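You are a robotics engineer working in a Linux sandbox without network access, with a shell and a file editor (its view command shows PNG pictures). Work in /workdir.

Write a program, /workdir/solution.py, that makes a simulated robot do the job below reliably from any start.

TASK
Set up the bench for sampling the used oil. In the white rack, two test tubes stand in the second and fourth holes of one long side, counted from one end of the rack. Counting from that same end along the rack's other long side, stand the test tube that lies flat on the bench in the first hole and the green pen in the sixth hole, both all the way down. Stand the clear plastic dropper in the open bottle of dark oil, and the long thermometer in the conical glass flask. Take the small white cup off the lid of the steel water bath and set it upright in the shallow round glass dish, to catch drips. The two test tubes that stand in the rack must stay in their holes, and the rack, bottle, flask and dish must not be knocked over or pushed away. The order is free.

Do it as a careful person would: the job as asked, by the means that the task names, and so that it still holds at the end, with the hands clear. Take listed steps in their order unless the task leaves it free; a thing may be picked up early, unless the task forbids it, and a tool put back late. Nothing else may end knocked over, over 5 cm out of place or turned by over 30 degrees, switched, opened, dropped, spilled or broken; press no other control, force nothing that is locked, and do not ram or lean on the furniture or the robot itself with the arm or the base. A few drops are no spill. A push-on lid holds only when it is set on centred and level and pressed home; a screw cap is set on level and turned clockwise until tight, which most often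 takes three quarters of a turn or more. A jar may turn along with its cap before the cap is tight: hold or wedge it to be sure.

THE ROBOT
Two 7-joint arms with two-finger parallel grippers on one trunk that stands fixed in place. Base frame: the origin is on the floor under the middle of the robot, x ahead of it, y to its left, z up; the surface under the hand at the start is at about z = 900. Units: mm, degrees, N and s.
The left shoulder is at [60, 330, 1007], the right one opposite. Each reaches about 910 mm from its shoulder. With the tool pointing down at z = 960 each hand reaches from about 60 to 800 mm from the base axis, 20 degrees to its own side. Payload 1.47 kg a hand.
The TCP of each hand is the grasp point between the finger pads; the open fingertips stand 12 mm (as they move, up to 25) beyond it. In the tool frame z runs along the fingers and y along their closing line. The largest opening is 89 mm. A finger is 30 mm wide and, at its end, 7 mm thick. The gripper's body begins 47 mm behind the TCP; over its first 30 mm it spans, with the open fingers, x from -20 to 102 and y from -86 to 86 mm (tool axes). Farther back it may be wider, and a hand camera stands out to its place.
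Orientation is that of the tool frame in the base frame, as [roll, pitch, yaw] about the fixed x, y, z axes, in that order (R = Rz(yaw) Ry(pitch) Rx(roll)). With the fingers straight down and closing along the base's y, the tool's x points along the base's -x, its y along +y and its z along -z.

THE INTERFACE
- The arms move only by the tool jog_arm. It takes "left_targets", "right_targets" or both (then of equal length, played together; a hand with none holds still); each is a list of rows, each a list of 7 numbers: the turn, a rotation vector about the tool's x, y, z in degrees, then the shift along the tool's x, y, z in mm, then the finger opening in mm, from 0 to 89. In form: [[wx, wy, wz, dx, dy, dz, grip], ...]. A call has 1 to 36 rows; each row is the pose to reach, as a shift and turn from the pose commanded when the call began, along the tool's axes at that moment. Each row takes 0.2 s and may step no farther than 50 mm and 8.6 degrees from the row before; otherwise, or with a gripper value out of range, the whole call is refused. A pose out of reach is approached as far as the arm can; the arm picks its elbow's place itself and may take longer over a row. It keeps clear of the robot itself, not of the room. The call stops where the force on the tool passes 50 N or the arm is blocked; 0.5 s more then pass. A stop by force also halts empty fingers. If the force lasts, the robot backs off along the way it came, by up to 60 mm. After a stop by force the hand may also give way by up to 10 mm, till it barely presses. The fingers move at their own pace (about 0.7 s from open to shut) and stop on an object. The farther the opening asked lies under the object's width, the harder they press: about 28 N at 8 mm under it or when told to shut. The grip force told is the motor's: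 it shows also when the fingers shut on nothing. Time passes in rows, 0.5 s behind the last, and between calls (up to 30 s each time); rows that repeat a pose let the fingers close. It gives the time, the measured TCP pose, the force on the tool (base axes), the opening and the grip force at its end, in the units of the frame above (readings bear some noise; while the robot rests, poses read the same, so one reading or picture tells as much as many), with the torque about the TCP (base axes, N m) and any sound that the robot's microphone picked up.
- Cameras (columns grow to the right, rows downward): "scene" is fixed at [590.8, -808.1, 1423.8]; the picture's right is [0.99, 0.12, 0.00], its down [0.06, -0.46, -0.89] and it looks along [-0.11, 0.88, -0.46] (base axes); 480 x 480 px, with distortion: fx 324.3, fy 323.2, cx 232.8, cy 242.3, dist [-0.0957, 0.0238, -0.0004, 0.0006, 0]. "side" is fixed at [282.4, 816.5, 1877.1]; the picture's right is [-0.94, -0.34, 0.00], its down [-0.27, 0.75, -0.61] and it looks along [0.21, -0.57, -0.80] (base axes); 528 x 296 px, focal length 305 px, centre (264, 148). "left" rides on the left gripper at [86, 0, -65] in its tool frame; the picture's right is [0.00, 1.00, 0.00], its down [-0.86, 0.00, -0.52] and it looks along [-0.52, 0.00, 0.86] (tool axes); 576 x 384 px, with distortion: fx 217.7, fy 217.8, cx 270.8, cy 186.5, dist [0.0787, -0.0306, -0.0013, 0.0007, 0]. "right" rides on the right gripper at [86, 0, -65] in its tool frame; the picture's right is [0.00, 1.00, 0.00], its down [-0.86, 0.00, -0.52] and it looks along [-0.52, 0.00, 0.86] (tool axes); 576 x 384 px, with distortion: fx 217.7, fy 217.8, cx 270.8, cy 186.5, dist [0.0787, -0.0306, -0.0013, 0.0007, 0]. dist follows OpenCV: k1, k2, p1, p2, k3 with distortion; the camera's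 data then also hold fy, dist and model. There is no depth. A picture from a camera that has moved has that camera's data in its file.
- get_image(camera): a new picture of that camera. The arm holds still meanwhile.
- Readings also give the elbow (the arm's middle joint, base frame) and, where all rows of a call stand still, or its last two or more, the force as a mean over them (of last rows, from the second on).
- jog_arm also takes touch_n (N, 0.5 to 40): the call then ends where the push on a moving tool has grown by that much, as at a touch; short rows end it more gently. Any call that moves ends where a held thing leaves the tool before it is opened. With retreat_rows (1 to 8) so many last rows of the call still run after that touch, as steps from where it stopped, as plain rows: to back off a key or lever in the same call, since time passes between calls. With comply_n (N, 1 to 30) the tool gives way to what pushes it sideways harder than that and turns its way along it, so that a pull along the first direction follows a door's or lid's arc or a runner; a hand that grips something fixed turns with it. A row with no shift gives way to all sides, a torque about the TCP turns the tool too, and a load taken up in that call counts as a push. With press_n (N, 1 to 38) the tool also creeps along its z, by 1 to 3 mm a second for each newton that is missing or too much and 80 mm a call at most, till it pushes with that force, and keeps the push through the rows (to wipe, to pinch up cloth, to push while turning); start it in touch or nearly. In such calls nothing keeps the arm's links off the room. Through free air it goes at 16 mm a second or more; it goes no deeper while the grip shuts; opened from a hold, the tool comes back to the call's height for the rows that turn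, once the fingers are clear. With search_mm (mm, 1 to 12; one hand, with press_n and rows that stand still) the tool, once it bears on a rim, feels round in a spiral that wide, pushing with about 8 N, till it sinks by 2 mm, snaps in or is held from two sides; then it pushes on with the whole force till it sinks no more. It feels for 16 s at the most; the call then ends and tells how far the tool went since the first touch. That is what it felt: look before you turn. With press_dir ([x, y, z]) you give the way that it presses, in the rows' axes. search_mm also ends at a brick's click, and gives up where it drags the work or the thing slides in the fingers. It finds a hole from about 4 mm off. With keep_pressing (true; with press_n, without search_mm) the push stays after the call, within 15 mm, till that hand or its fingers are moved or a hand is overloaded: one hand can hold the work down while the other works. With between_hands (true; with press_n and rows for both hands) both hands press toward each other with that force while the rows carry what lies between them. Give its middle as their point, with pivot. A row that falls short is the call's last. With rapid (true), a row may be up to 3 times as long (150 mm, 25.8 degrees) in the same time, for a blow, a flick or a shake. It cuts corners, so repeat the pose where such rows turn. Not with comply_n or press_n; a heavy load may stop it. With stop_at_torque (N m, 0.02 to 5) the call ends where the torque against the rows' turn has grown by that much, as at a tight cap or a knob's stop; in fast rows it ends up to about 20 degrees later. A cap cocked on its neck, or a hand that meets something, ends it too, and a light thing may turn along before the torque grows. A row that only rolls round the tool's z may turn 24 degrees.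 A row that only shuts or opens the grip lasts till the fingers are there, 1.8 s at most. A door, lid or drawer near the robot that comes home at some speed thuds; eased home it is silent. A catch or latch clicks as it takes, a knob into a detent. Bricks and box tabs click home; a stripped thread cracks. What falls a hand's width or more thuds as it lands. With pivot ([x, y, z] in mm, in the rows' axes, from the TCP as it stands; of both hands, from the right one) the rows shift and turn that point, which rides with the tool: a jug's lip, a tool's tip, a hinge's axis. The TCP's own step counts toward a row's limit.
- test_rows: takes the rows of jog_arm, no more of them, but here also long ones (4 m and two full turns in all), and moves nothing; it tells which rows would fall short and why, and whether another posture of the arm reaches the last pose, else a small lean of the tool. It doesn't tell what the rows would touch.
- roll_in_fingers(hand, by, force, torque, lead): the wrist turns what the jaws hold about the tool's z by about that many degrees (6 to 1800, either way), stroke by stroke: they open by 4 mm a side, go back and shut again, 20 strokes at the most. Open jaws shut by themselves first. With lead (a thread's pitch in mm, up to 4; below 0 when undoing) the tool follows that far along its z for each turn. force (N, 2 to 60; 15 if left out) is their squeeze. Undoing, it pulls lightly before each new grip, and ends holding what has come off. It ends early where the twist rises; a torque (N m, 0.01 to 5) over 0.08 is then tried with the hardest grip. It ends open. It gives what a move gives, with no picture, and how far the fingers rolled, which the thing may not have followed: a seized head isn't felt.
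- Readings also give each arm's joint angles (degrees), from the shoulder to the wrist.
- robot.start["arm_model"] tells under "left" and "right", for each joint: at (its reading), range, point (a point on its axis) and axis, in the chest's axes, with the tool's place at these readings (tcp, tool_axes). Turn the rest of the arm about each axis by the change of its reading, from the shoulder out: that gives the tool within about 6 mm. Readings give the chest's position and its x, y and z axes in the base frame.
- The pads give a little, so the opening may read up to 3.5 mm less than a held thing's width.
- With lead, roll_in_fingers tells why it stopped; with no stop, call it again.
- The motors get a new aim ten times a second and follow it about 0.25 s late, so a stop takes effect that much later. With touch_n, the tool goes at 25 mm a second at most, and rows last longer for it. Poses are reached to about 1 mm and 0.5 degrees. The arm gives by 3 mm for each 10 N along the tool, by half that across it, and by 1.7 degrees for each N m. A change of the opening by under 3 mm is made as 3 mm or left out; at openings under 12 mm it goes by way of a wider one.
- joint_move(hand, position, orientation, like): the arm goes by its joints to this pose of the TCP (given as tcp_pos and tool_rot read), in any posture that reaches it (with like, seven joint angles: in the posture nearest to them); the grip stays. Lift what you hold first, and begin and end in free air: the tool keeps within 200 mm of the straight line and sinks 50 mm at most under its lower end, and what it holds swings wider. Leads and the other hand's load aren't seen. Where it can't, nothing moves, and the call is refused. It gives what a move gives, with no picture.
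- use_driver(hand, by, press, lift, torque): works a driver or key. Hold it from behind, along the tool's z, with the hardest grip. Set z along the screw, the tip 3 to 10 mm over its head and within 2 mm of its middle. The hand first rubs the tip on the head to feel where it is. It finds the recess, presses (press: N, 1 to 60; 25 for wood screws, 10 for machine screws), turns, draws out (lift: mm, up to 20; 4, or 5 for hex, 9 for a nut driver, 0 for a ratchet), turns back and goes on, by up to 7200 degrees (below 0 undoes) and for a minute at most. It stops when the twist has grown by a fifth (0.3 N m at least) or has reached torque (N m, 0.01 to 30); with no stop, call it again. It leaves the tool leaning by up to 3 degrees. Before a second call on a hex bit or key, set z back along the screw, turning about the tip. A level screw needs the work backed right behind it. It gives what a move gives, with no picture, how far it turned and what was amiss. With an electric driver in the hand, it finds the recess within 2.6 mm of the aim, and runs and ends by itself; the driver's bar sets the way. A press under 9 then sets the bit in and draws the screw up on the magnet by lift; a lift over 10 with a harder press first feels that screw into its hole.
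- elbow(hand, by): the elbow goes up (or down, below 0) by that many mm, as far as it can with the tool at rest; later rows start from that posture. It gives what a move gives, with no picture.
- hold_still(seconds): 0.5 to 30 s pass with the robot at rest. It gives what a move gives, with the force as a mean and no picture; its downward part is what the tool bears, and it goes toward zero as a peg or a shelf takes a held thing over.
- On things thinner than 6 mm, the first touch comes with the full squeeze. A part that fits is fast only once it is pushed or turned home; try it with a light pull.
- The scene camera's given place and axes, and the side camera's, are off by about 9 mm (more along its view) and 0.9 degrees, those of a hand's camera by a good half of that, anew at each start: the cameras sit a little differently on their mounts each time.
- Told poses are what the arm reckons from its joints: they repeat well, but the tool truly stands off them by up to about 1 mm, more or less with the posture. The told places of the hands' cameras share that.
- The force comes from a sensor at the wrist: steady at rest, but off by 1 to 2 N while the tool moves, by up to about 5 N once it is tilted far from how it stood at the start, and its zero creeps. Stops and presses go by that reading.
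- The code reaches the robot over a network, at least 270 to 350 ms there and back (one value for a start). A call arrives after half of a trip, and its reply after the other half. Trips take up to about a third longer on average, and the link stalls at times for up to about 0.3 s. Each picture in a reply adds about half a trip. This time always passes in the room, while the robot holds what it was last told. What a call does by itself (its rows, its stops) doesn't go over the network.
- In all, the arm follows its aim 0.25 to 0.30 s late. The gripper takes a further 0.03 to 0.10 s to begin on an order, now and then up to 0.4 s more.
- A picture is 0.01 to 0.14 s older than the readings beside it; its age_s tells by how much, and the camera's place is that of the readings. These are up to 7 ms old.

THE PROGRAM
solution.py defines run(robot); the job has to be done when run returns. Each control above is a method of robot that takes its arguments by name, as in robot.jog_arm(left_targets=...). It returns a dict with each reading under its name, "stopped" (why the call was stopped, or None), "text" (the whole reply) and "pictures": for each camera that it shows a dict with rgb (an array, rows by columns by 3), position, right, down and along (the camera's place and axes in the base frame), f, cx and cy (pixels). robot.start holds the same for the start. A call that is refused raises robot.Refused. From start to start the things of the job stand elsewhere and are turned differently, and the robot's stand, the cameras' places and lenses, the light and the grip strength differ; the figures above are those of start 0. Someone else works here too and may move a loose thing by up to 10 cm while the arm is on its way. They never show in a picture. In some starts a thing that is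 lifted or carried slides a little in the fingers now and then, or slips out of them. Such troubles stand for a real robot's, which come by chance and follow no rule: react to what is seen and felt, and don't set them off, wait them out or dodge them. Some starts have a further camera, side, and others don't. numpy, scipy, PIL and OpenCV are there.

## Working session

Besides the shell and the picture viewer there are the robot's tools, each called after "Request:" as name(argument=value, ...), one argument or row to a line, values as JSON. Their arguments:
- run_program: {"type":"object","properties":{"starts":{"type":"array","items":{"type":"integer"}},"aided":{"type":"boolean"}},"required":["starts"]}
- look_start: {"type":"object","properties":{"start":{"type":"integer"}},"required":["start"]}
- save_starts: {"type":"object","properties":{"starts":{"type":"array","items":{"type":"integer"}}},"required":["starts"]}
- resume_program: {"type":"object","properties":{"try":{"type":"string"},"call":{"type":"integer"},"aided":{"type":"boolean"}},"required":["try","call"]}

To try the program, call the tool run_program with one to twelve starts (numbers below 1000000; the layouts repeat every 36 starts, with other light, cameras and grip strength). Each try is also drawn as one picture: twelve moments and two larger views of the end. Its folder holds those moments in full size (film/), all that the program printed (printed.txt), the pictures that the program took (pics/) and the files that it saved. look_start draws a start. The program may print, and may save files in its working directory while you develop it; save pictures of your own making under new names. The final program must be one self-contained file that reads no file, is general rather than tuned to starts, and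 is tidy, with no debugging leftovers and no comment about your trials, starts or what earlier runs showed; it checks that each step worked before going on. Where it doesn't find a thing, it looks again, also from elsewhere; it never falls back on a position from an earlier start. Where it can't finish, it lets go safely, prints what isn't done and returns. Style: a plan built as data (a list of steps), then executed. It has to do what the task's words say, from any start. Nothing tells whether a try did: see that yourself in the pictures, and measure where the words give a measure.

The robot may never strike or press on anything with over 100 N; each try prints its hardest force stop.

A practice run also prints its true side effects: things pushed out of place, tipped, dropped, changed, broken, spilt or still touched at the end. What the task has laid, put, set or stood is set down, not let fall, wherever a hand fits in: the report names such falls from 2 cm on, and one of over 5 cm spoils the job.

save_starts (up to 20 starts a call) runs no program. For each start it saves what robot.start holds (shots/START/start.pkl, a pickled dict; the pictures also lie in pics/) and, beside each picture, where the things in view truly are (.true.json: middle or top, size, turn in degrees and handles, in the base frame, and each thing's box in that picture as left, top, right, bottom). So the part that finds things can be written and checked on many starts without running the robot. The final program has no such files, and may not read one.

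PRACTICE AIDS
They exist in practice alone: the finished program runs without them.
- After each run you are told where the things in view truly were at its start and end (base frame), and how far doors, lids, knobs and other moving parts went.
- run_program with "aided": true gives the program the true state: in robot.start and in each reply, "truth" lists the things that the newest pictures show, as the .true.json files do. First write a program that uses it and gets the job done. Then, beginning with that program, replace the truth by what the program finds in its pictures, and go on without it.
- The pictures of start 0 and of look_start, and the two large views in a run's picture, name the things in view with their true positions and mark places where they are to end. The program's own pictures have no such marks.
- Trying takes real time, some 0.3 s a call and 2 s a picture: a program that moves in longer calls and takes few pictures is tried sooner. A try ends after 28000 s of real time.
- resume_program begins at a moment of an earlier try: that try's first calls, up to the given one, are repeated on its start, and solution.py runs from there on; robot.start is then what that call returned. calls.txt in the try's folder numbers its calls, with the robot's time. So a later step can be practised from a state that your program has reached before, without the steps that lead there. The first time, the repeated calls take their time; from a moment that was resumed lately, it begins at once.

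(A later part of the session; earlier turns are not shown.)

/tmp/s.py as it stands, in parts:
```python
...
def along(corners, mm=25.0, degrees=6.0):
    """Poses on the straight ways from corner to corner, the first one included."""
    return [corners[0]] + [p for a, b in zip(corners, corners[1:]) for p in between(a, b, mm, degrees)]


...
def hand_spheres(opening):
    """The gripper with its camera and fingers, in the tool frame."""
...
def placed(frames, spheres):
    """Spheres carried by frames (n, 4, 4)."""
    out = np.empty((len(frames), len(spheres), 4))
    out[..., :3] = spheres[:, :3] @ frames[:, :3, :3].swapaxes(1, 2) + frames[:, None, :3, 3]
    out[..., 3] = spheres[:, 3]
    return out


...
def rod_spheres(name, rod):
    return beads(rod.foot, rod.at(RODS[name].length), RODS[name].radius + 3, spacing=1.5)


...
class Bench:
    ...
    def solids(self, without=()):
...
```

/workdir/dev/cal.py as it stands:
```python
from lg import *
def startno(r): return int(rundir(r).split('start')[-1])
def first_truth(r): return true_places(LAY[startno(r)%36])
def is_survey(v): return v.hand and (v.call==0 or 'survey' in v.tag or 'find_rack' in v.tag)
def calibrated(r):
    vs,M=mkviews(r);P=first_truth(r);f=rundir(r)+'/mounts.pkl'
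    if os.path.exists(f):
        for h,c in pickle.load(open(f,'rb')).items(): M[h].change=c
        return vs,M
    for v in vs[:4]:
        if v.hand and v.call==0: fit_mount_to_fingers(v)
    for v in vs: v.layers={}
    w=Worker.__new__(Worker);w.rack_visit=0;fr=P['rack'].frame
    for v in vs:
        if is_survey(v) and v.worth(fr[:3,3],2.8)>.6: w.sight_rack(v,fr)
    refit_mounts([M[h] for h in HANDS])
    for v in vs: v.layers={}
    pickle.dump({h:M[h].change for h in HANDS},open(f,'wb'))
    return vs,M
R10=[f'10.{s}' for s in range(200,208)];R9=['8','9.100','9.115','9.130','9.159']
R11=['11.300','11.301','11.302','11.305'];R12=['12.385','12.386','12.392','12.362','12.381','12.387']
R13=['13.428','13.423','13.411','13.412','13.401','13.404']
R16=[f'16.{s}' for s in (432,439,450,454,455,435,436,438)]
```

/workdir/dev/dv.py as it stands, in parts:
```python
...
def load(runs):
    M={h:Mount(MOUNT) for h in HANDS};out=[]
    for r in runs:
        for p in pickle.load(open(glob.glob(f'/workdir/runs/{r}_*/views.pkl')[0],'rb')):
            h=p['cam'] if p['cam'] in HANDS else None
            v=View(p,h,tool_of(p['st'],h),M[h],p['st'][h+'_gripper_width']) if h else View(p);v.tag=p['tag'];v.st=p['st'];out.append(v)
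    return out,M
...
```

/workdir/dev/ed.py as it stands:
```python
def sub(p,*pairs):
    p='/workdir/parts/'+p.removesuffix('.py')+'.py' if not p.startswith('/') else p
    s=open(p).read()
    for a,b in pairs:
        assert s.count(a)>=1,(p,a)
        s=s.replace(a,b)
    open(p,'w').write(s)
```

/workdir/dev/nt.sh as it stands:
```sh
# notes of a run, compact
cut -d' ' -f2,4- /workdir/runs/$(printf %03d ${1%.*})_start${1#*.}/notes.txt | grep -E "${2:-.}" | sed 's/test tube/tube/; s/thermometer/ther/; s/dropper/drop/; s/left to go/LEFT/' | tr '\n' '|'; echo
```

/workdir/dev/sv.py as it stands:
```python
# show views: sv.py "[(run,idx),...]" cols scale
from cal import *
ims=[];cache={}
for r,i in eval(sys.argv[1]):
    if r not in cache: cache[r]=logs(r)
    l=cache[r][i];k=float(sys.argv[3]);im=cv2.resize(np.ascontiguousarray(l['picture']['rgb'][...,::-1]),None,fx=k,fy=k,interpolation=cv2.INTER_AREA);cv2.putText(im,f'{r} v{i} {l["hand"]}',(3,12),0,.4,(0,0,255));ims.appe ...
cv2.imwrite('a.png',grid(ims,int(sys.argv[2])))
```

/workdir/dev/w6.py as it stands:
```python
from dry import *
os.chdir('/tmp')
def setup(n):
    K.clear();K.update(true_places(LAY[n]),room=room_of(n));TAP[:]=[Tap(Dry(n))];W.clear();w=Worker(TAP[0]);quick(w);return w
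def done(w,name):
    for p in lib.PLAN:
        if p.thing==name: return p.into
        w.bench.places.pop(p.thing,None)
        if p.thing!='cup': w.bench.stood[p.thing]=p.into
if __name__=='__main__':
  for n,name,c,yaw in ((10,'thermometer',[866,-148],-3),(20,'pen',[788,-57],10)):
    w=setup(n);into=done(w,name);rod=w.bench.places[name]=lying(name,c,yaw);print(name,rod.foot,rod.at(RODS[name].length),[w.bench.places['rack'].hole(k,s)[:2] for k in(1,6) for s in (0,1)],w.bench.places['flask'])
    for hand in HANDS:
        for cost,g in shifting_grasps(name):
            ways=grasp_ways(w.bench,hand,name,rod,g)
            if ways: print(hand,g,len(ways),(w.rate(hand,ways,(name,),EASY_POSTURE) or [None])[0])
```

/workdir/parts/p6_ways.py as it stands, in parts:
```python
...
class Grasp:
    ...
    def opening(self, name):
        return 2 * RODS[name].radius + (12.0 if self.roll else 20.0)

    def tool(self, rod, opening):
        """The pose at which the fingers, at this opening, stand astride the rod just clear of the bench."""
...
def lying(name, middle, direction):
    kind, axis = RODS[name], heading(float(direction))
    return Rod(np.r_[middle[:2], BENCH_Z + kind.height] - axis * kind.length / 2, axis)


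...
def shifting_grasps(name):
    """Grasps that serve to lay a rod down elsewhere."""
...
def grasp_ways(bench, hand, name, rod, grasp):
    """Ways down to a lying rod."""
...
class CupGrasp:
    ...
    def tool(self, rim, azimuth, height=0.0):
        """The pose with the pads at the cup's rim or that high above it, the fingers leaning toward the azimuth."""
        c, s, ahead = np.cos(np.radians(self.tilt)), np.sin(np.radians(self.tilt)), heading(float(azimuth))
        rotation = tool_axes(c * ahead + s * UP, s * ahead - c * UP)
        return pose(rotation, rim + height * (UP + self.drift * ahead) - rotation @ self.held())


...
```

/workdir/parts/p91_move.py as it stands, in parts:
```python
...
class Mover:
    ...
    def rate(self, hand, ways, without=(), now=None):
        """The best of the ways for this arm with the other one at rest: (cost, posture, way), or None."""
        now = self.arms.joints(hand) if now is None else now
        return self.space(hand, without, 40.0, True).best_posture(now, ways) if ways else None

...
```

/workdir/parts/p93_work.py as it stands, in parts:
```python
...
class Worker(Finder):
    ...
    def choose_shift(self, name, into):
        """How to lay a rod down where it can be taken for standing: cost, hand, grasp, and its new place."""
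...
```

View /workdir/runs/021_start472/film.png

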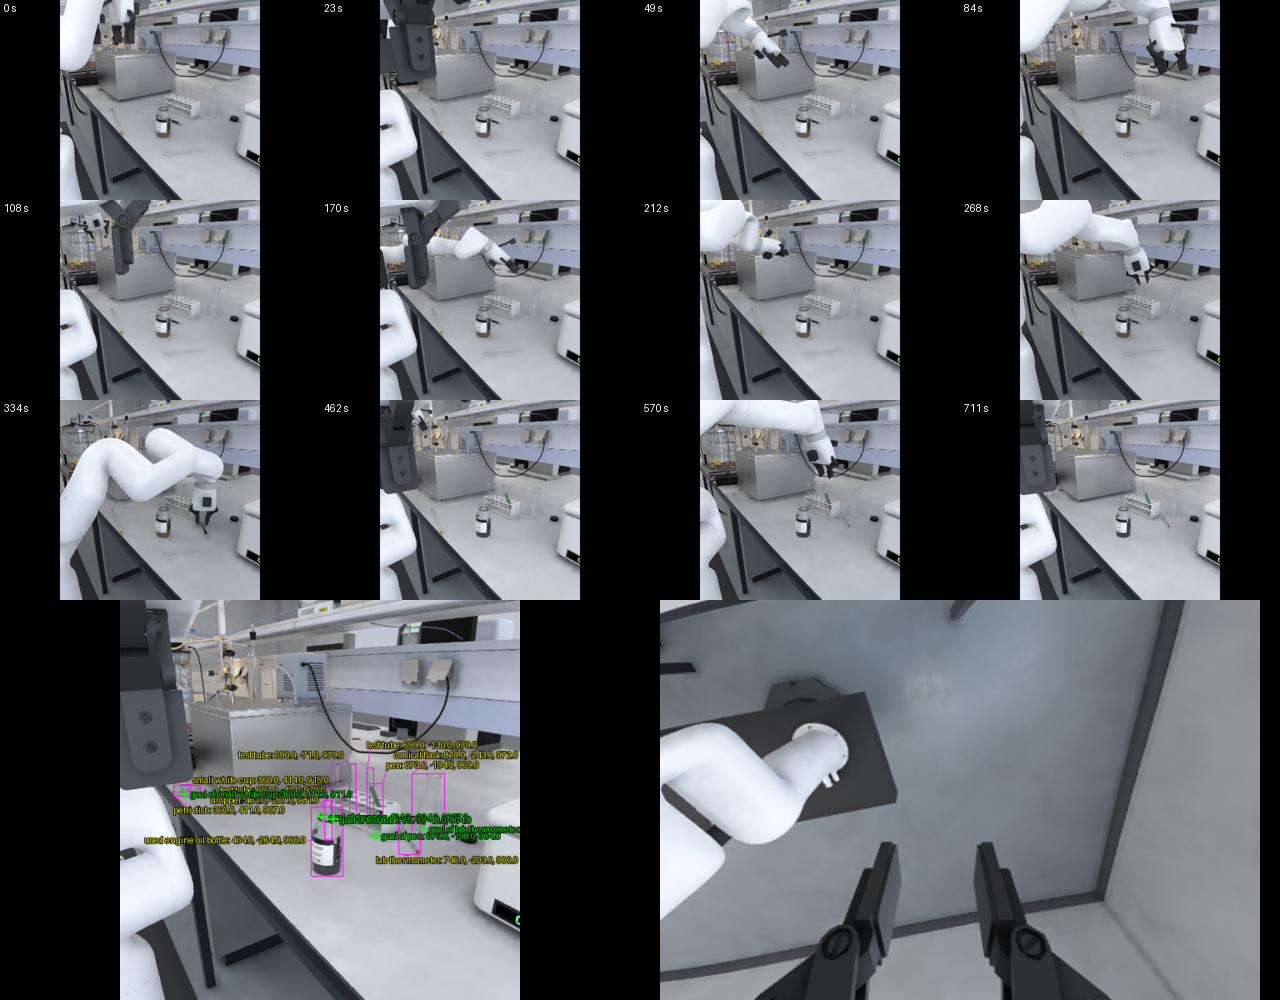

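```bash
cd /workdir/dev; cat > y1.py <<'E'
from w6 import *
calls=pickle.load(open('/workdir/runs/021_start472/calls.pkl','rb'))
tr=[c[3] for c in calls if c[3]][-1]
n=472%36;name='thermometer'
w=setup(n);into=done(w,name);rod=w.bench.places[name]=lying(name,[746,-203],60)
print(rod.foot,rod.at(300),{k:(v if not isinstance(v,Rack) else v.frame[:3,3]) for k,v in w.bench.places.items() if k!=name})
for hand in HANDS:
    for cost,g in shifting_grasps(name):
        ways=grasp_ways(w.bench,hand,name,rod,g)
        if ways: print(hand,g,len(ways),(w.rate(hand,ways,(name,),EASY_POSTURE) or [None])[0])
        elif g.roll==0 and g.pitch==0 and hand=='right':
            T=g.tool(rod,g.opening(name));print('  x',g,gap(placed(T[None],hand_spheres(g.opening(name))),w.bench.solids((name,'bench'))))
t=time.time();print(w.choose_shift(name,into),time.time()-t)
E
python y1.py
```

```text
[ 671.  -332.9  905.4] [821.  -73.1 905.4] {'bottle': array([ 464., -264., 1033.]), 'flask': array([ 809., -242., 1045.]), 'dish': array([360., 411., 914.]), 'rack': array([ 683.83, -121.16,  973.5 ])}
left Grasp(grip=48.0, pitch=0, camera_at_foot=False, roll=0) 2 None
left Grasp(grip=48.0, pitch=0, camera_at_foot=True, roll=0) 2 None
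left Grasp(grip=252.0, pitch=0, camera_at_foot=False, roll=0) 2 None
left Grasp(grip=252.0, pitch=0, camera_at_foot=True, roll=0) 2 None
left Grasp(grip=21.000000000000004, pitch=0, camera_at_foot=False, roll=0) 2 None
left Grasp(grip=21.000000000000004, pitch=0, camera_at_foot=True, roll=0) 2 None
left Grasp(grip=279.0, pitch=0, camera_at_foot=False, roll=0) 2 None
left Grasp(grip=279.0, pitch=0, camera_at_foot=True, roll=0) 2 None
left Grasp(grip=90.0, pitch=-18, camera_at_foot=False, roll=0) 2 None
left Grasp(grip=90.0, pitch=-18, camera_at_foot=True, roll=0) 2 None
left Grasp(grip=210.0, pitch=18, camera_at_foot=False, roll=0) 2 None
left Grasp(grip=210.0, pitch=18, camera_at_foot=True, roll=0) 2 None
left Grasp(grip=48.0, pitch=-18, camera_at_foot=False, roll=0) 2 None
left Grasp(grip=48.0, pitch=-18, camera_at_foot=True, roll=0) 2 None
left Grasp(grip=210.0, pitch=0, camera_at_foot=False, roll=6) 2 None
left Grasp(grip=210.0, pitch=0, camera_at_foot=True, roll=6) 2 None
left Grasp(grip=252.0, pitch=18, camera_at_foot=False, roll=0) 2 None
left Grasp(grip=252.0, pitch=18, camera_at_foot=True, roll=0) 2 None
left Grasp(grip=252.0, pitch=-18, camera_at_foot=False, roll=0) 2 None
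left Grasp(grip=48.0, pitch=0, camera_at_foot=False, roll=6) 2 None
left Grasp(grip=48.0, pitch=0, camera_at_foot=True, roll=6) 2 None
left Grasp(grip=48.0, pitch=0, camera_at_foot=False, roll=-6) 2 None
left Grasp(grip=48.0, pitch=0, camera_at_foot=True, roll=-6) 2 None
left Grasp(grip=21.000000000000004, pitch=18, camera_at_foot=True, roll=0) 2 None
left Grasp(grip=21.000000000000004, pitch=-18, camera_at_foot=False, roll=0) 2 None
left Grasp(grip=21.000000000000004, pitch=-18, camera_at_foot=True, roll=0) 2 None
left Grasp(grip=279.0, pitch=18, camera_at_foot=True, roll=0) 2 None
left Grasp(grip=279.0, pitch=-18, camera_at_foot=False, roll=0) 2 None
left Grasp(grip=252.0, pitch=0, camera_at_foot=False, roll=6) 2 None
left Grasp(grip=252.0, pitch=0, camera_at_foot=True, roll=6) 2 None
left Grasp(grip=252.0, pitch=0, camera_at_foot=False, roll=-6) 2 None
left Grasp(grip=252.0, pitch=0, camera_at_foot=True, roll=-6) 2 None
left Grasp(grip=21.000000000000004, pitch=0, camera_at_foot=False, roll=6) 2 None
left Grasp(grip=21.000000000000004, pitch=0, camera_at_foot=True, roll=6) 2 None
left Grasp(grip=21.000000000000004, pitch=0, camera_at_foot=False, roll=-6) 2 None
left Grasp(grip=21.000000000000004, pitch=0, camera_at_foot=True, roll=-6) 2 None
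left Grasp(grip=90.0, pitch=-40, camera_at_foot=False, roll=0) 2 None
left Grasp(grip=279.0, pitch=0, camera_at_foot=False, roll=6) 2 None
left Grasp(grip=279.0, pitch=0, camera_at_foot=True, roll=6) 2 None
left Grasp(grip=279.0, pitch=0, camera_at_foot=False, roll=-6) 2 None
left Grasp(grip=279.0, pitch=0, camera_at_foot=True, roll=-6) 2 None
left Grasp(grip=90.0, pitch=-18, camera_at_foot=False, roll=6) 2 None
left Grasp(grip=90.0, pitch=-18, camera_at_foot=True, roll=6) 2 None
left Grasp(grip=90.0, pitch=-18, camera_at_foot=False, roll=-6) 2 None
left Grasp(grip=90.0, pitch=-18, camera_at_foot=True, roll=-6) 2 None
left Grasp(grip=210.0, pitch=40, camera_at_foot=True, roll=0) 2 None
left Grasp(grip=210.0, pitch=18, camera_at_foot=False, roll=6) 2 None
left Grasp(grip=210.0, pitch=18, camera_at_foot=True, roll=6) 2 None
left Grasp(grip=210.0, pitch=18, camera_at_foot=False, roll=-6) 2 None
left Grasp(grip=210.0, pitch=18, camera_at_foot=True, roll=-6) 2 None
left Grasp(grip=48.0, pitch=-40, camera_at_foot=False, roll=0) 2 None
left Grasp(grip=48.0, pitch=18, camera_at_foot=False, roll=6) 2 None
left Grasp(grip=48.0, pitch=18, camera_at_foot=True, roll=6) 2 None
left Grasp(grip=48.0, pitch=-18, camera_at_foot=False, roll=6) 2 None
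left Grasp(grip=48.0, pitch=-18, camera_at_foot=True, roll=6) 2 None
left Grasp(grip=48.0, pitch=-18, camera_at_foot=False, roll=-6) 2 None
left Grasp(grip=48.0, pitch=-18, camera_at_foot=True, roll=-6) 2 None
left Grasp(grip=252.0, pitch=40, camera_at_foot=True, roll=0) 2 None
left Grasp(grip=252.0, pitch=18, camera_at_foot=False, roll=6) 2 None
left Grasp(grip=252.0, pitch=18, camera_at_foot=True, roll=6) 2 None
left Grasp(grip=252.0, pitch=18, camera_at_foot=False, roll=-6) 2 None
left Grasp(grip=252.0, pitch=18, camera_at_foot=True, roll=-6) 2 None
left Grasp(grip=252.0, pitch=-18, camera_at_foot=False, roll=6) 2 None
left Grasp(grip=21.000000000000004, pitch=-40, camera_at_foot=False, roll=0) 2 None
left Grasp(grip=21.000000000000004, pitch=18, camera_at_foot=True, roll=6) 2 None
left Grasp(grip=21.000000000000004, pitch=18, camera_at_foot=True, roll=-6) 2 None
left Grasp(grip=21.000000000000004, pitch=-18, camera_at_foot=False, roll=6) 2 None
left Grasp(grip=21.000000000000004, pitch=-18, camera_at_foot=True, roll=6) 2 None
left Grasp(grip=21.000000000000004, pitch=-18, camera_at_foot=False, roll=-6) 2 None
left Grasp(grip=21.000000000000004, pitch=-18, camera_at_foot=True, roll=-6) 2 None
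left Grasp(grip=90.0, pitch=-58, camera_at_foot=False, roll=0) 2 None
left Grasp(grip=279.0, pitch=18, camera_at_foot=True, roll=6) 2 None
left Grasp(grip=279.0, pitch=18, camera_at_foot=True, roll=-6) 2 None
left Grasp(grip=279.0, pitch=-18, camera_at_foot=False, roll=6) 2 None
left Grasp(grip=279.0, pitch=-18, camera_at_foot=False, roll=-6) 2 None
left Grasp(grip=210.0, pitch=58, camera_at_foot=True, roll=0) 2 None
left Grasp(grip=90.0, pitch=-40, camera_at_foot=False, roll=6) 2 None
left Grasp(grip=90.0, pitch=-40, camera_at_foot=False, roll=-6) 2 None
left Grasp(grip=48.0, pitch=-58, camera_at_foot=False, roll=0) 2 None
left Grasp(grip=210.0, pitch=40, camera_at_foot=True, roll=6) 2 None
left Grasp(grip=210.0, pitch=40, camera_at_foot=True, roll=-6) 2 None
left Grasp(grip=48.0, pitch=-40, camera_at_foot=False, roll=6) 2 None
left Grasp(grip=48.0, pitch=-40, camera_at_foot=False, roll=-6) 2 None
left Grasp(grip=21.000000000000004, pitch=-58, camera_at_foot=False, roll=0) 2 None
left Grasp(grip=252.0, pitch=40, camera_at_foot=True, roll=6) 2 None
left Grasp(grip=252.0, pitch=40, camera_at_foot=True, roll=-6) 2 None
left Grasp(grip=21.000000000000004, pitch=-40, camera_at_foot=False, roll=6) 2 None
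left Grasp(grip=21.000000000000004, pitch=-40, camera_at_foot=False, roll=-6) 2 None
left Grasp(grip=279.0, pitch=40, camera_at_foot=True, roll=-6) 2 None
left Grasp(grip=90.0, pitch=-58, camera_at_foot=False, roll=6) 2 None
left Grasp(grip=90.0, pitch=-58, camera_at_foot=False, roll=-6) 2 None
left Grasp(grip=210.0, pitch=58, camera_at_foot=True, roll=6) 2 None
left Grasp(grip=210.0, pitch=58, camera_at_foot=True, roll=-6) 2 None
left Grasp(grip=48.0, pitch=-58, camera_at_foot=False, roll=6) 2 None
left Grasp(grip=48.0, pitch=-58, camera_at_foot=False, roll=-6) 2 None
left Grasp(grip=21.000000000000004, pitch=-58, camera_at_foot=False, roll=-6) 2 None
  x Grasp(grip=150.0, pitch=0, camera_at_foot=False, roll=0) [-23.93]
  x Grasp(grip=150.0, pitch=0, camera_at_foot=True, roll=0) [-23.93]
  x Grasp(grip=90.0, pitch=0, camera_at_foot=False, roll=0) [-9.02]
  x Grasp(grip=90.0, pitch=0, camera_at_foot=True, roll=0) [-9.02]
  x Grasp(grip=210.0, pitch=0, camera_at_foot=False, roll=0) [-6.46]
  x Grasp(grip=210.0, pitch=0, camera_at_foot=True, roll=0) [-6.46]
right Grasp(grip=48.0, pitch=0, camera_at_foot=False, roll=0) 2 21.452781245461594
right Grasp(grip=48.0, pitch=0, camera_at_foot=True, roll=0) 2 16.8763764910288
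right Grasp(grip=252.0, pitch=0, camera_at_foot=False, roll=0) 2 None
right Grasp(grip=252.0, pitch=0, camera_at_foot=True, roll=0) 2 None
right Grasp(grip=21.000000000000004, pitch=0, camera_at_foot=False, roll=0) 2 10.93816097337158
right Grasp(grip=21.000000000000004, pitch=0, camera_at_foot=True, roll=0) 2 9.437312547030205
right Grasp(grip=279.0, pitch=0, camera_at_foot=False, roll=0) 2 None
right Grasp(grip=279.0, pitch=0, camera_at_foot=True, roll=0) 2 None
right Grasp(grip=90.0, pitch=-18, camera_at_foot=False, roll=0) 2 11.01164179631721
right Grasp(grip=90.0, pitch=-18, camera_at_foot=True, roll=0) 2 11.635843788809481
right Grasp(grip=210.0, pitch=18, camera_at_foot=False, roll=0) 2 None
right Grasp(grip=210.0, pitch=18, camera_at_foot=True, roll=0) 2 None
right Grasp(grip=48.0, pitch=-18, camera_at_foot=False, roll=0) 2 6.1348033793381544
right Grasp(grip=48.0, pitch=-18, camera_at_foot=True, roll=0) 2 6.498450455601375
right Grasp(grip=210.0, pitch=0, camera_at_foot=False, roll=6) 2 None
right Grasp(grip=210.0, pitch=0, camera_at_foot=True, roll=6) 2 None
right Grasp(grip=252.0, pitch=18, camera_at_foot=False, roll=0) 2 None
right Grasp(grip=252.0, pitch=18, camera_at_foot=True, roll=0) 2 None
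right Grasp(grip=252.0, pitch=-18, camera_at_foot=False, roll=0) 2 None
right Grasp(grip=48.0, pitch=0, camera_at_foot=False, roll=6) 2 None
right Grasp(grip=48.0, pitch=0, camera_at_foot=True, roll=6) 2 None
right Grasp(grip=48.0, pitch=0, camera_at_foot=False, roll=-6) 2 21.81940929247842
right Grasp(grip=48.0, pitch=0, camera_at_foot=True, roll=-6) 2 17.212227063644942
right Grasp(grip=21.000000000000004, pitch=18, camera_at_foot=True, roll=0) 2 None
right Grasp(grip=21.000000000000004, pitch=-18, camera_at_foot=False, roll=0) 2 6.028614167464206
right Grasp(grip=21.000000000000004, pitch=-18, camera_at_foot=True, roll=0) 2 6.528742616344264
right Grasp(grip=279.0, pitch=18, camera_at_foot=True, roll=0) 2 None
right Grasp(grip=279.0, pitch=-18, camera_at_foot=False, roll=0) 2 None
right Grasp(grip=252.0, pitch=0, camera_at_foot=False, roll=6) 2 None
right Grasp(grip=252.0, pitch=0, camera_at_foot=True, roll=6) 2 None
right Grasp(grip=252.0, pitch=0, camera_at_foot=False, roll=-6) 2 None
right Grasp(grip=252.0, pitch=0, camera_at_foot=True, roll=-6) 2 None
right Grasp(grip=21.000000000000004, pitch=0, camera_at_foot=False, roll=6) 2 14.524265851924826
right Grasp(grip=21.000000000000004, pitch=0, camera_at_foot=True, roll=6) 2 14.898884034013532
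right Grasp(grip=21.000000000000004, pitch=0, camera_at_foot=False, roll=-6) 2 11.02784287939604
right Grasp(grip=21.000000000000004, pitch=0, camera_at_foot=True, roll=-6) 2 7.635055623083927
right Grasp(grip=90.0, pitch=-40, camera_at_foot=False, roll=0) 2 12.070585840019348
right Grasp(grip=279.0, pitch=0, camera_at_foot=False, roll=6) 2 None
right Grasp(grip=279.0, pitch=0, camera_at_foot=True, roll=6) 2 None
right Grasp(grip=279.0, pitch=0, camera_at_foot=False, roll=-6) 2 None
right Grasp(grip=279.0, pitch=0, camera_at_foot=True, roll=-6) 2 None
right Grasp(grip=90.0, pitch=-18, camera_at_foot=False, roll=6) 2 9.983638947362277
right Grasp(grip=90.0, pitch=-18, camera_at_foot=True, roll=6) 2 10.787984498727091
right Grasp(grip=90.0, pitch=-18, camera_at_foot=False, roll=-6) 2 13.33626308013394
right Grasp(grip=90.0, pitch=-18, camera_at_foot=True, roll=-6) 2 14.358770496279327
right Grasp(grip=210.0, pitch=40, camera_at_foot=True, roll=0) 2 None
right Grasp(grip=210.0, pitch=18, camera_at_foot=False, roll=6) 2 None
right Grasp(grip=210.0, pitch=18, camera_at_foot=True, roll=6) 2 None
right Grasp(grip=210.0, pitch=18, camera_at_foot=False, roll=-6) 2 None
right Grasp(grip=210.0, pitch=18, camera_at_foot=True, roll=-6) 2 None
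right Grasp(grip=48.0, pitch=-40, camera_at_foot=False, roll=0) 2 22.983961219740607
right Grasp(grip=48.0, pitch=18, camera_at_foot=False, roll=6) 2 None
right Grasp(grip=48.0, pitch=18, camera_at_foot=True, roll=6) 2 None
right Grasp(grip=48.0, pitch=-18, camera_at_foot=False, roll=6) 2 7.3425665610014486
right Grasp(grip=48.0, pitch=-18, camera_at_foot=True, roll=6) 2 8.481305343782289
right Grasp(grip=48.0, pitch=-18, camera_at_foot=False, roll=-6) 2 9.192795438235589
right Grasp(grip=48.0, pitch=-18, camera_at_foot=True, roll=-6) 2 5.173626818699945
right Grasp(grip=252.0, pitch=40, camera_at_foot=True, roll=0) 2 None
right Grasp(grip=252.0, pitch=18, camera_at_foot=False, roll=6) 2 None
right Grasp(grip=252.0, pitch=18, camera_at_foot=True, roll=6) 2 None
right Grasp(grip=252.0, pitch=18, camera_at_foot=False, roll=-6) 2 None
right Grasp(grip=252.0, pitch=18, camera_at_foot=True, roll=-6) 2 None
right Grasp(grip=252.0, pitch=-18, camera_at_foot=False, roll=6) 2 None
right Grasp(grip=21.000000000000004, pitch=-40, camera_at_foot=False, roll=0) 2 None
right Grasp(grip=21.000000000000004, pitch=18, camera_at_foot=True, roll=6) 2 None
right Grasp(grip=21.000000000000004, pitch=18, camera_at_foot=True, roll=-6) 2 None
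right Grasp(grip=21.000000000000004, pitch=-18, camera_at_foot=False, roll=6) 2 8.74979909399978
right Grasp(grip=21.000000000000004, pitch=-18, camera_at_foot=True, roll=6) 2 8.631258398249734
right Grasp(grip=21.000000000000004, pitch=-18, camera_at_foot=False, roll=-6) 2 4.383353403831295
right Grasp(grip=21.000000000000004, pitch=-18, camera_at_foot=True, roll=-6) 2 5.071107455741331
right Grasp(grip=90.0, pitch=-58, camera_at_foot=False, roll=0) 2 None
right Grasp(grip=279.0, pitch=18, camera_at_foot=True, roll=6) 2 None
right Grasp(grip=279.0, pitch=18, camera_at_foot=True, roll=-6) 2 None
right Grasp(grip=279.0, pitch=-18, camera_at_foot=False, roll=6) 2 None
right Grasp(grip=279.0, pitch=-18, camera_at_foot=False, roll=-6) 2 None
right Grasp(grip=210.0, pitch=58, camera_at_foot=True, roll=0) 2 None
right Grasp(grip=90.0, pitch=-40, camera_at_foot=False, roll=6) 2 16.503444845760427
right Grasp(grip=90.0, pitch=-40, camera_at_foot=False, roll=-6) 2 8.284789281291964
right Grasp(grip=48.0, pitch=-58, camera_at_foot=False, roll=0) 2 None
right Grasp(grip=210.0, pitch=40, camera_at_foot=True, roll=6) 2 None
right Grasp(grip=210.0, pitch=40, camera_at_foot=True, roll=-6) 2 None
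right Grasp(grip=48.0, pitch=-40, camera_at_foot=False, roll=6) 2 None
right Grasp(grip=48.0, pitch=-40, camera_at_foot=False, roll=-6) 2 19.296464917771907
right Grasp(grip=21.000000000000004, pitch=-58, camera_at_foot=False, roll=0) 2 None
right Grasp(grip=252.0, pitch=40, camera_at_foot=True, roll=6) 2 None
right Grasp(grip=252.0, pitch=40, camera_at_foot=True, roll=-6) 2 None
right Grasp(grip=21.000000000000004, pitch=-40, camera_at_foot=False, roll=6) 2 None
right Grasp(grip=21.000000000000004, pitch=-40, camera_at_foot=False, roll=-6) 2 None
right Grasp(grip=279.0, pitch=40, camera_at_foot=True, roll=-6) 2 None
right Grasp(grip=90.0, pitch=-58, camera_at_foot=False, roll=6) 2 None
right Grasp(grip=90.0, pitch=-58, camera_at_foot=False, roll=-6) 2 None
right Grasp(grip=210.0, pitch=58, camera_at_foot=True, roll=6) 2 None
right Grasp(grip=210.0, pitch=58, camera_at_foot=True, roll=-6) 2 None
right Grasp(grip=48.0, pitch=-58, camera_at_foot=False, roll=6) 2 None
right Grasp(grip=48.0, pitch=-58, camera_at_foot=False, roll=-6) 2 None
right Grasp(grip=21.000000000000004, pitch=-58, camera_at_foot=False, roll=-6) 2 None
(np.float64(38.23337721839161), 'right', Grasp(grip=48.0, pitch=-18, camera_at_foot=False, roll=0), Rod(foot=array([ 560. , -370. ,  905.4]), axis=array([0., 1., 0.]))) 18.52352499961853
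```

```bash
cd /workdir/dev; cat ed.py; python - <<'E'
from ed import sub
sub('p6_ways',("""    ways = [way for way in ways if gap(placed(np.array(along(way[1][:2])), load), solids).min() > 0]
""","""    least = min(gap(rod_spheres(name, rod), solids) - 2, 0.0)  # it may be lying against something
    ways = [way for way in ways if gap(placed(np.array(along(way[1][:2])), load), solids).min() > least]
"""))
E
cat > y1.py <<'E'
from w6 import *
n=472%36;name='thermometer'
for dx in (0,-2,-4):
  w=setup(n);into=done(w,name);rod=w.bench.places[name]=lying(name,[746+dx,-203-dx/2],60)
  t=time.time();print(gap(rod_spheres(name,rod),w.bench.solids((name,'bench'))),w.choose_shift(name,into)[:3],time.time()-t)
E
python y1.py; bash nt.sh 21.474
```

```text
def sub(p,*pairs):
    p='/workdir/parts/'+p.removesuffix('.py')+'.py' if not p.startswith('/') else p
    s=open(p).read()
    for a,b in pairs:
        assert s.count(a)>=1,(p,a)
        s=s.replace(a,b)
    open(p,'w').write(s)
0.1808427035850393 (np.float64(38.23337721839161), 'right', Grasp(grip=48.0, pitch=-18, camera_at_foot=False, roll=0)) 18.342693090438843
-2.020401637550001 (np.float64(36.37234477568976), 'right', Grasp(grip=21.000000000000004, pitch=0, camera_at_foot=True, roll=0)) 17.580031871795654
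-4.185679678912827 (np.float64(35.81102783868092), 'right', Grasp(grip=21.000000000000004, pitch=0, camera_at_foot=True, roll=0)) 18.385042428970337
v15 rack 0.61|v18 standing tubes 1.00|v18 bottle e0.4 0.43 1.0|v18 flask e2.0 0.38 1.0|v18 dish e0.6 0.50 1.0|v18 pen e-0,-2.4,1d 0.79 0.24|v18 ther e1,-0.2,0d 0.81 0.37|v18 drop e-4,-1.3,1d 0.74 0.43|v18 tube e-1,1.2,-0d 0.68 0.21|v19 over flask 0.47 0.47|v19 grasp tube 25.3 left g122 p15|v20 lies tube e-2,1.2,-0d 0.73|v21 lies tube e1,-0.3,0d 0.42|v21 grip tube -1.5 15.8|v22 stands rack e1.6 0.59 0.95|v23 over rack 0.05 0.06|v24 LEFT tube 0.00 61.2|v25 LEFT tube 6.0 58.5|v26 LEFT tube 12.0 -9.2|v27 in place tube 0.11|v28 in place tube 0.59|v29 over bottle 0.43 0.43|v30 over flask 0.54 0.54|v30 grasp pen 14.6 right g114 p0|v31 lies pen e-1,-0.4,1d 0.87|v32 lies pen e-3,-0.4,1d 0.79|v32 grip pen -1.6 11.9|v32 STOP stopped in row 7 (right hand): the held thing left the tool; the commanded pose is now the measured one|v32 SETBACK Dropped stopped in row 7 (right hand): the held thing left the tool; the commanded pose is now the measured one|v34 pen e-0,-0.6,2d 0.73 0.28|v35 over bottle 0.48 0.48|v36 over flask 0.49 0.49|v36 grasp pen 14.9 right g114 p0|v37 lies pen e0,0.3,1d 0.76|v38 lies pen e0,0.6,0d 0.65|v38 grip pen -1.9 9.9|v39 stands rack e0.9 0.66 1.8|v40 over rack 0.01 0.02|v41 LEFT pen 0.00 -1.0|v42 in place pen 0.01|v43 in place pen 0.59|v44 over flask 0.48 0.48|v44 grasp drop 19.0 left g137 p25|v45 lies drop e-4,1.2,1d 0.63|v46 lies drop e-3,-0.3,-1d 0.48|v46 grip drop -1.3 12.9|v47 stands bottle e1.3 0.41 1.7|v48 over bottle 0.08 0.08|v49 LEFT drop 0.00 -0.09|v50 in place drop 0.38|v51 cup e2.8 0.45 1.0|v51 cup left 45|v52 stands cup e1.1 0.74|v53 stands cup e1.0 0.71|v53 grip cup -0.62 0.69 29.0|v54 stands dish e2.1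 0.57 2.4|v55 over dish 0.00 0.10|v55 LEFT cup -1.9|v56 in place cup 0.66|v57 over bottle -1.0 0.17|v57 grasp ther 14.6 right g195 p0|v58 lies ther e2,-0.7,-0d 0.88|v59 lies ther e2,-1.2,-0d 0.90|v59 grip ther -1.8 10.9|v60 stands flask e1.8 0.47 0.63|v61 over flask 0.00 0.00|v62 LEFT ther 0.00 0.50|v63 in place ther 0.61|
```

```bash
cd /workdir/dev; cat x1.py; grep -n "tube" ../runs/021_start474/notes.txt | head -20
```

```text
from lg import *
def show(r,a,b,name):
    C=calls(r)
    for i in range(a-1,b):
        n,k,rd,T,dt=C[i]
        if 'time' not in rd: print(i+1,n,rd);continue
        h=k.get('hand') or ('left' if 'left_targets' in k else 'right')
        if n=='get_image': h=k['camera']
        t=[(np.round(t['centre']).tolist(),t.get('tilt')) for t in (T or []) if NAMES.get(t['name'],t['name'])==name]
        print(i+1,n[:5],h[0],'t%.1f'%rd['time'],np.round(rd[h+'_tcp_pos']).tolist(),np.round(rd[h+'_tool_rot']).tolist(),rd[h+'_gripper_width'],rd[h+'_finger_force'],np.round(rd[h+'_joint angles']).astype(int).tolist(),t,(rd.get('stopped') or '')[:30],rd.get('sound') or '')
if __name__=='__main__':
    show(sys.argv[1],int(sys.argv[2]),int(sys.argv[3]),sys.argv[4])
2:70 v18 t106 standing tubes 1.00
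9:70 v18 t106 test tube e-1,1.2,-0d 0.68 0.21
11:74 v19 t141 grasp test tube 25.3 left g122 p15
12:80 v20 t157 lies test tube e-2,1.2,-0d 0.73
13:82 v21 t160 lies test tube e1,-0.3,0d 0.42
14:85 v21 t166 grip test tube -1.5 15.8
17:99 v24 t189 left to go test tube 0.00 61.2
18:103 v25 t196 left to go test tube 6.0 58.5
19:107 v26 t207 left to go test tube 12.0 -9.2
20:114 v27 t219 in place test tube 0.11
21:127 v28 t242 in place test tube 0.59
```

```bash
cd /workdir/dev; python x1.py 21.474 85 110 "test tube" | cut -c1-230; python sv.py "[('21.474',22),('21.474',24),('21.474',25),('21.474',26)]" 2 1
```

```text
85 jog_a l t165.6 [515.0, -41.0, 928.0] [-180.0, 15.0, -134.0] 15.8 28.0 [32, 25, 15, 92, -23, 67, -78] [([550.0, -4.0, 908.0], 0), ([828.0, -32.0, 979.0], 92), ([779.0, -66.0, 979.0], 92)]  
86 jog_a l t168.2 [513.0, -41.0, 1094.0] [-180.0, 15.0, -134.0] 15.8 27.4 [35, 24, 16, 66, -22, 92, -85] [([547.0, -4.0, 1074.0], 0), ([828.0, -32.0, 979.0], 92), ([779.0, -66.0, 979.0], 92)]  
87 joint l t170.6 [614.0, -26.0, 1067.0] [-161.0, 8.0, -96.0] 15.8 27.6 [36, 27, 4, 69, -19, 72, -54] [([629.0, 17.0, 1041.0], 23), ([828.0, -32.0, 979.0], 92), ([779.0, -66.0, 979.0], 92)]  
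88 joint l t172.2 [708.0, 15.0, 1060.0] [-150.0, -12.0, -64.0] 15.8 27.7 [36, 30, -8, 72, -17, 53, -24] [([709.0, 52.0, 1022.0], 44), ([828.0, -32.0, 979.0], 92), ([779.0, -66.0, 979.0], 92)]  
89 joint l t173.9 [783.0, 76.0, 1078.0] [-153.0, -38.0, -36.0] 15.8 28.2 [38, 33, -21, 75, -15, 33, 7] [([783.0, 95.0, 1030.0], 66), ([828.0, -32.0, 979.0], 92), ([779.0, -66.0, 979.0], 92)]  
90 get_image {'stopped': None, 'text': 'taken', 'taken': ''}
91 joint l t176.6 [790.0, 41.0, 1109.0] [-159.0, -45.0, -40.0] 15.8 27.6 [37, 34, -21, 72, 3, 28, -8] [([795.0, 54.0, 1059.0], 70), ([828.0, -32.0, 979.0], 92), ([779.0, -66.0, 979.0], 92)]  
92 joint l t178.0 [799.0, 16.0, 1147.0] [-162.0, -54.0, -44.0] 15.8 28.1 [36, 35, -19, 69, 21, 23, -24] [([808.0, 21.0, 1097.0], 78), ([828.0, -32.0, 979.0], 92), ([779.0, -66.0, 979.0], 92)]  
93 joint l t179.4 [806.0, 7.0, 1187.0] [-161.0, -63.0, -49.0] 15.8 28.4 [37, 36, -20, 66, 39, 18, -40] [([822.0, 5.0, 1138.0], 87), ([828.0, -32.0, 979.0], 92), ([779.0, -66.0, 979.0], 92)]  
94 joint l t180.9 [813.0, 11.0, 1222.0] [-156.0, -72.0, -55.0] 15.8 27.9 [37, 37, -19, 63, 57, 13, -55] [([835.0, 4.0, 1175.0], 96), ([828.0, -32.0, 979.0], 92), ([779.0, -66.0, 979.0], 92)]  
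95 joint l t182.1 [815.0, 18.0, 1211.0] [180.0, -75.0, -29.0] 15.8 27.6 [37, 36, -19, 64, 66, 11, -56] [([835.0, 7.0, 1165.0], 97), ([828.0, -32.0, 979.0], 92), ([779.0, -66.0, 979.0], 92)]  
96 get_image {'stopped': None, 'text': 'taken', 'taken': ''}
97 jog_a l t185.4 [816.0, 18.0, 1120.0] [-180.0, -75.0, -28.0] 15.8 27.6 [26, 39, 2, 66, 91, 0, -93] [([835.0, 7.0, 1076.0], 98), ([828.0, -32.0, 979.0], 92), ([779.0, -66.0, 979.0], 92)]  
98 get_image {'stopped': None, 'text': 'taken', 'taken': ''}
99 jog_a l t189.2 [817.0, 18.0, 1094.0] [-180.0, -75.0, -28.0] 15.8 28.1 [25, 41, 3, 64, 106, 0, -109] [([836.0, 8.0, 1049.0], 98), ([828.0, -32.0, 979.0], 92), ([779.0, -66.0, 979.0], 92)] stopped in row 12 (left hand): 
100 jog_a l t191.2 [814.0, 17.0, 1118.0] [180.0, -75.0, -29.0] 15.8 27.6 [26, 39, 3, 66, 92, 0, -94] [([834.0, 7.0, 1074.0], 98), ([828.0, -32.0, 979.0], 92), ([779.0, -66.0, 979.0], 92)]  
101 jog_a l t192.3 [817.0, 18.0, 1122.0] [180.0, -72.0, -29.0] 15.8 28.4 [29, 38, -3, 69, 78, 3, -77] [([834.0, 9.0, 1076.0], 96), ([828.0, -32.0, 979.0], 92), ([779.0, -66.0, 979.0], 92)]  
102 get_image {'stopped': None, 'text': 'taken', 'taken': ''}
103 jog_a l t196.3 [817.0, 18.0, 1092.0] [180.0, -72.0, -28.0] 15.8 27.8 [23, 40, 7, 68, 84, -1, -88] [([834.0, 9.0, 1046.0], 95), ([829.0, -32.0, 979.0], 92), ([779.0, -67.0, 979.0], 92)] stopped in row 13 (left hand): 
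104 jog_a l t197.6 [815.0, 18.0, 1120.0] [-180.0, -72.0, -29.0] 15.8 28.1 [27, 38, 1, 69, 76, 1, -77] [([833.0, 8.0, 1075.0], 96), ([829.0, -32.0, 979.0], 92), ([779.0, -67.0, 979.0], 92)]  
105 jog_a l t198.7 [817.0, 18.0, 1122.0] [180.0, -69.0, -28.0] 15.8 27.4 [33, 38, -10, 70, 64, 6, -60] [([832.0, 9.0, 1076.0], 92), ([829.0, -32.0, 979.0], 92), ([779.0, -67.0, 979.0], 92)]  
106 get_image {'stopped': None, 'text': 'taken', 'taken': ''}
107 jog_a l t207.2 [817.0, 18.0, 1025.0] [180.0, -69.0, -28.0] 15.8 27.3 [18, 46, 17, 65, 98, -5, -109] [([832.0, 9.0, 979.0], 92), ([829.0, -33.0, 979.0], 92), ([779.0, -67.0, 979.0], 92)] stopped in row 35 (left hand): 
108 jog_a l t208.9 [817.0, 18.0, 1025.0] [180.0, -69.0, -28.0] 26.7 0.0 [18, 46, 17, 65, 98, -5, -109] [([830.0, 9.0, 979.0], 94), ([829.0, -33.0, 979.0], 92), ([779.0, -67.0, 979.0], 92)]  
109 jog_a l t212.1 [779.0, 37.0, 1110.0] [180.0, -70.0, -29.0] 26.7 0.1 [17, 30, 15, 82, 74, -4, -81] [([830.0, 9.0, 979.0], 94), ([829.0, -33.0, 979.0], 92), ([779.0, -67.0, 979.0], 92)]  
110 joint l t214.1 [780.0, 1.0, 1141.0] [170.0, -68.0, -27.0] 26.7 0.1 [16, 30, 15, 79, 52, 7, -58] [([830.0, 9.0, 979.0], 94), ([829.0, -33.0, 979.0], 92), ([779.0, -67.0, 979.0], 92)]  
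```

View /workdir/dev/a.png

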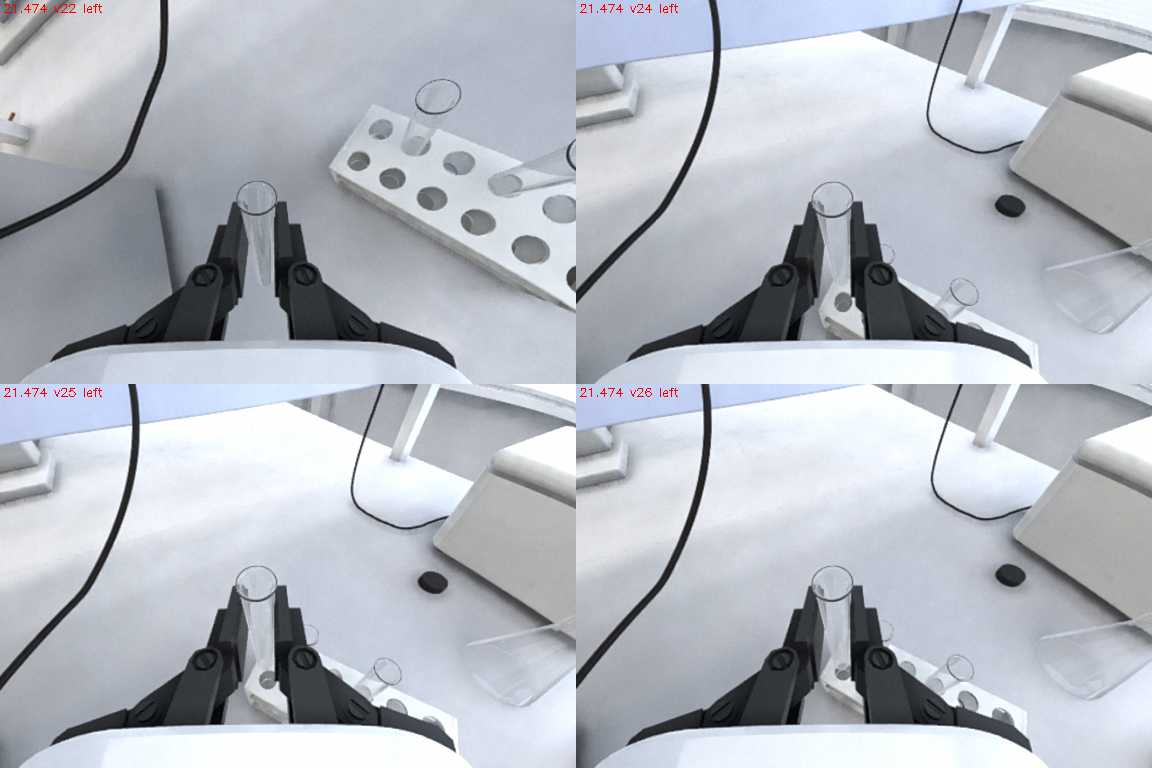

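```bash
cd /workdir; mkdir -p dev/bak/ctx9_a; cp parts/* dev/bak/ctx9_a/; awk 'length>120 && !/^ *note\(/ {print FILENAME":"FNR": "$0}' parts/p*.py; head -30 dev/bak/solution_v1.py
```

```text
parts/p2_space.py:204:             aim = rng.uniform(np.maximum(ends.min(0) - slack, JOINT_LOW + 6), np.minimum(ends.max(0) + slack, JOINT_HIGH - 6))
parts/p5_things.py:3: # The fixed furniture, in the frame of the bench (x away from its front edge, y to the left), which is found at each start.
parts/p5_things.py:16:     ((547, 653, 1187), (547, 652, 1214), 5), ((547, 652, 1214), (547, 641, 1223), 5), ((547, 641, 1223), (547, 502, 1223), 5),
parts/p5_things.py:169:         things = self.solids([n for n in (*self.furniture, *self.places, *self.stood, 'unseen', 'standing tubes') if n not in names])
parts/p5_things.py:175:         return edge + self.screens([n for n in ('rack', 'bottle', 'dish', 'pen', 'thermometer', 'dropper') if n != name])
parts/p6_ways.py:91:             for cost, rise, pull in ((0, HOVER, 0), (2, HOVER, 45), (3, HOVER - 45, 0), (5, HOVER - 45, 60), (8, HOVER, 110))]
parts/p6_ways.py:253:     usable = (np.linalg.norm(wrists - SHOULDER[view.hand], axis=1) < 700) & (gap(placed(tools, hand_spheres(89.0)), solids) > 35)
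parts/p7_arms.py:104:             route = space.route(self.joints(hand), goal, self.rng, wary_of) or space.route(self.joints(hand), goal, self.rng)
parts/p81_bench.py:8: BATH_EDGES = (((460, 300, 912), (900, 300, 912)), ((455, 297, 1180), (900, 297, 1180)), ((458, 300, 912), (458, 300, 1180)),
parts/p81_bench.py:9:               ((898, 299, 912), (898, 299, 1180)), ((455, 297, 1180), (455, 720, 1180)), ((455, 722, 1180), (655, 722, 1180)))
parts/p81_bench.py:69:         edges = sum(edge_evidence(view, *furniture_line(frames, *edge)).mean(1) for view in views for edge in BATH_EDGES)
parts/p83_rods.py:47:     """A stroke's points: how far along the rod, and their offsets and directions as (across, toward the eye, lengthwise).
parts/p83_rods.py:103:         stages = [(body, [0], np.arange(-6.0, 6.1, 1.5), tilt * np.arange(-4.5, 4.6, 1.5)), (body, sliding[::4], [0], [0]),
parts/p83_rods.py:113:         best = np.argmax(score / (cover + 0.3) - (2e-4 if rough else 2e-3) * (np.abs(ahead) + np.abs(aside) + np.abs(turned)))
parts/p91_move.py:18:         return Space(hand, self.bench.solids(without), spheres, opening or self.arms.opening[hand], self.arms.load[hand])
parts/p92_find.py:23:         return view_ways(self.bench, self.arms.mounts[hand], hand, target, distance, self.arms.opening[hand], self.arms.load[hand],
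parts/p92_find.py:47:                 hand, [(70 * (1 - gain / most), [tool], covered) for gain, (tool, covered) in zip(gains[hand], options[hand])
parts/p92_find.py:107:             return *search_ring(views, 'cup on the lid', centre, size, yaw, (), lambda p: lid.distance(p - 60 * UP) < -5), 1.0
parts/p92_find.py:111:             ground = np.concatenate([points[..., :2], np.broadcast_to([BENCH_Z + 6, 0.0], points.shape[:-1] + (2,))], -1)
parts/p92_find.py:120:         """Finds a thing in the views, with closer looks at the likeliest place till it is sure; tells whether it did."""
parts/p92_find.py:127:                 nearby = self.search(name, close, middle_of(name, place), 30 + (RODS[name].length if name in RODS else 0))
parts/p92_find.py:142:         """A close view of a thing; a tube is viewed from beyond each end in turn, as its rim shows only from the open side."""
parts/p92_find.py:147:         return self.look_at(name, target + 70 * outward, 200.0, [*eyes, target + 200 * UP, target - 100 * outward + 170 * UP])
parts/p92_find.py:217:         frame, score = search_rack(views, known.frame[:3, 3], size, bearing(known.frame[:3, 0]) + np.arange(-2.0, 2.1, 0.5))
parts/p92_find.py:242:                 views.append(self.look_at(into, mouth + 25 * UP, 330.0 if name == 'thermometer' else 230.0, eyes_of(views)))
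parts/p93_work.py:72:         standings = [s for hand in HANDS for s in sorted((s for s in standings if s[1] == hand), key=lambda s: s[0])[:2]]
parts/p93_work.py:94:         """Comes down from the hover, looking on the way; gives the pose to grip at, or None if the rod lies elsewhere."""
parts/p93_work.py:108:         if (seen is None or np.linalg.norm(seen.at(grasp.grip) - rod.at(grasp.grip)) > 20) and name not in bench.found_again:
import warnings
from contextlib import suppress
from copy import copy
from dataclasses import dataclass
from functools import lru_cache
from itertools import product

import cv2
import numpy as np
from scipy import ndimage
from scipy.optimize import least_squares
from scipy.spatial.transform import Rotation


# ---------------------------------------------------------------- geometry and kinematics

UP = np.array([0.0, 0.0, 1.0])
HANDS = ('left', 'right')
OTHER = {'left': 'right', 'right': 'left'}
SHOULDER = {'left': np.array([60.0, 330.0, 1007.0]), 'right': np.array([60.0, -330.0, 1007.0])}
LINKS = ((0, 0, 0), (-90, 0, 0), (90, 0, 293), (90, 52.5, 0), (90, 77.5, 342.5), (90, 0, 0), (-90, 76, 97))
FLANGE_TO_TCP = 149.8
JOINT_SIGN = {'left': np.array([-1, 1, -1, -1, -1, 1, -1.0]), 'right': np.array([1, 1, 1, -1, 1, 1, 1.0])}
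JOINT_ZERO = np.array([0, 0, 0, 180, 0, 0, 0.0])
JOINT_LOW = np.array([-175, -116, -175, 24, -175, -95, -175.0])
JOINT_HIGH = np.array([175, 118, 175, 165, 175, 178, 175.0])


def unit(v):
    v = np.asarray(v, float)
```

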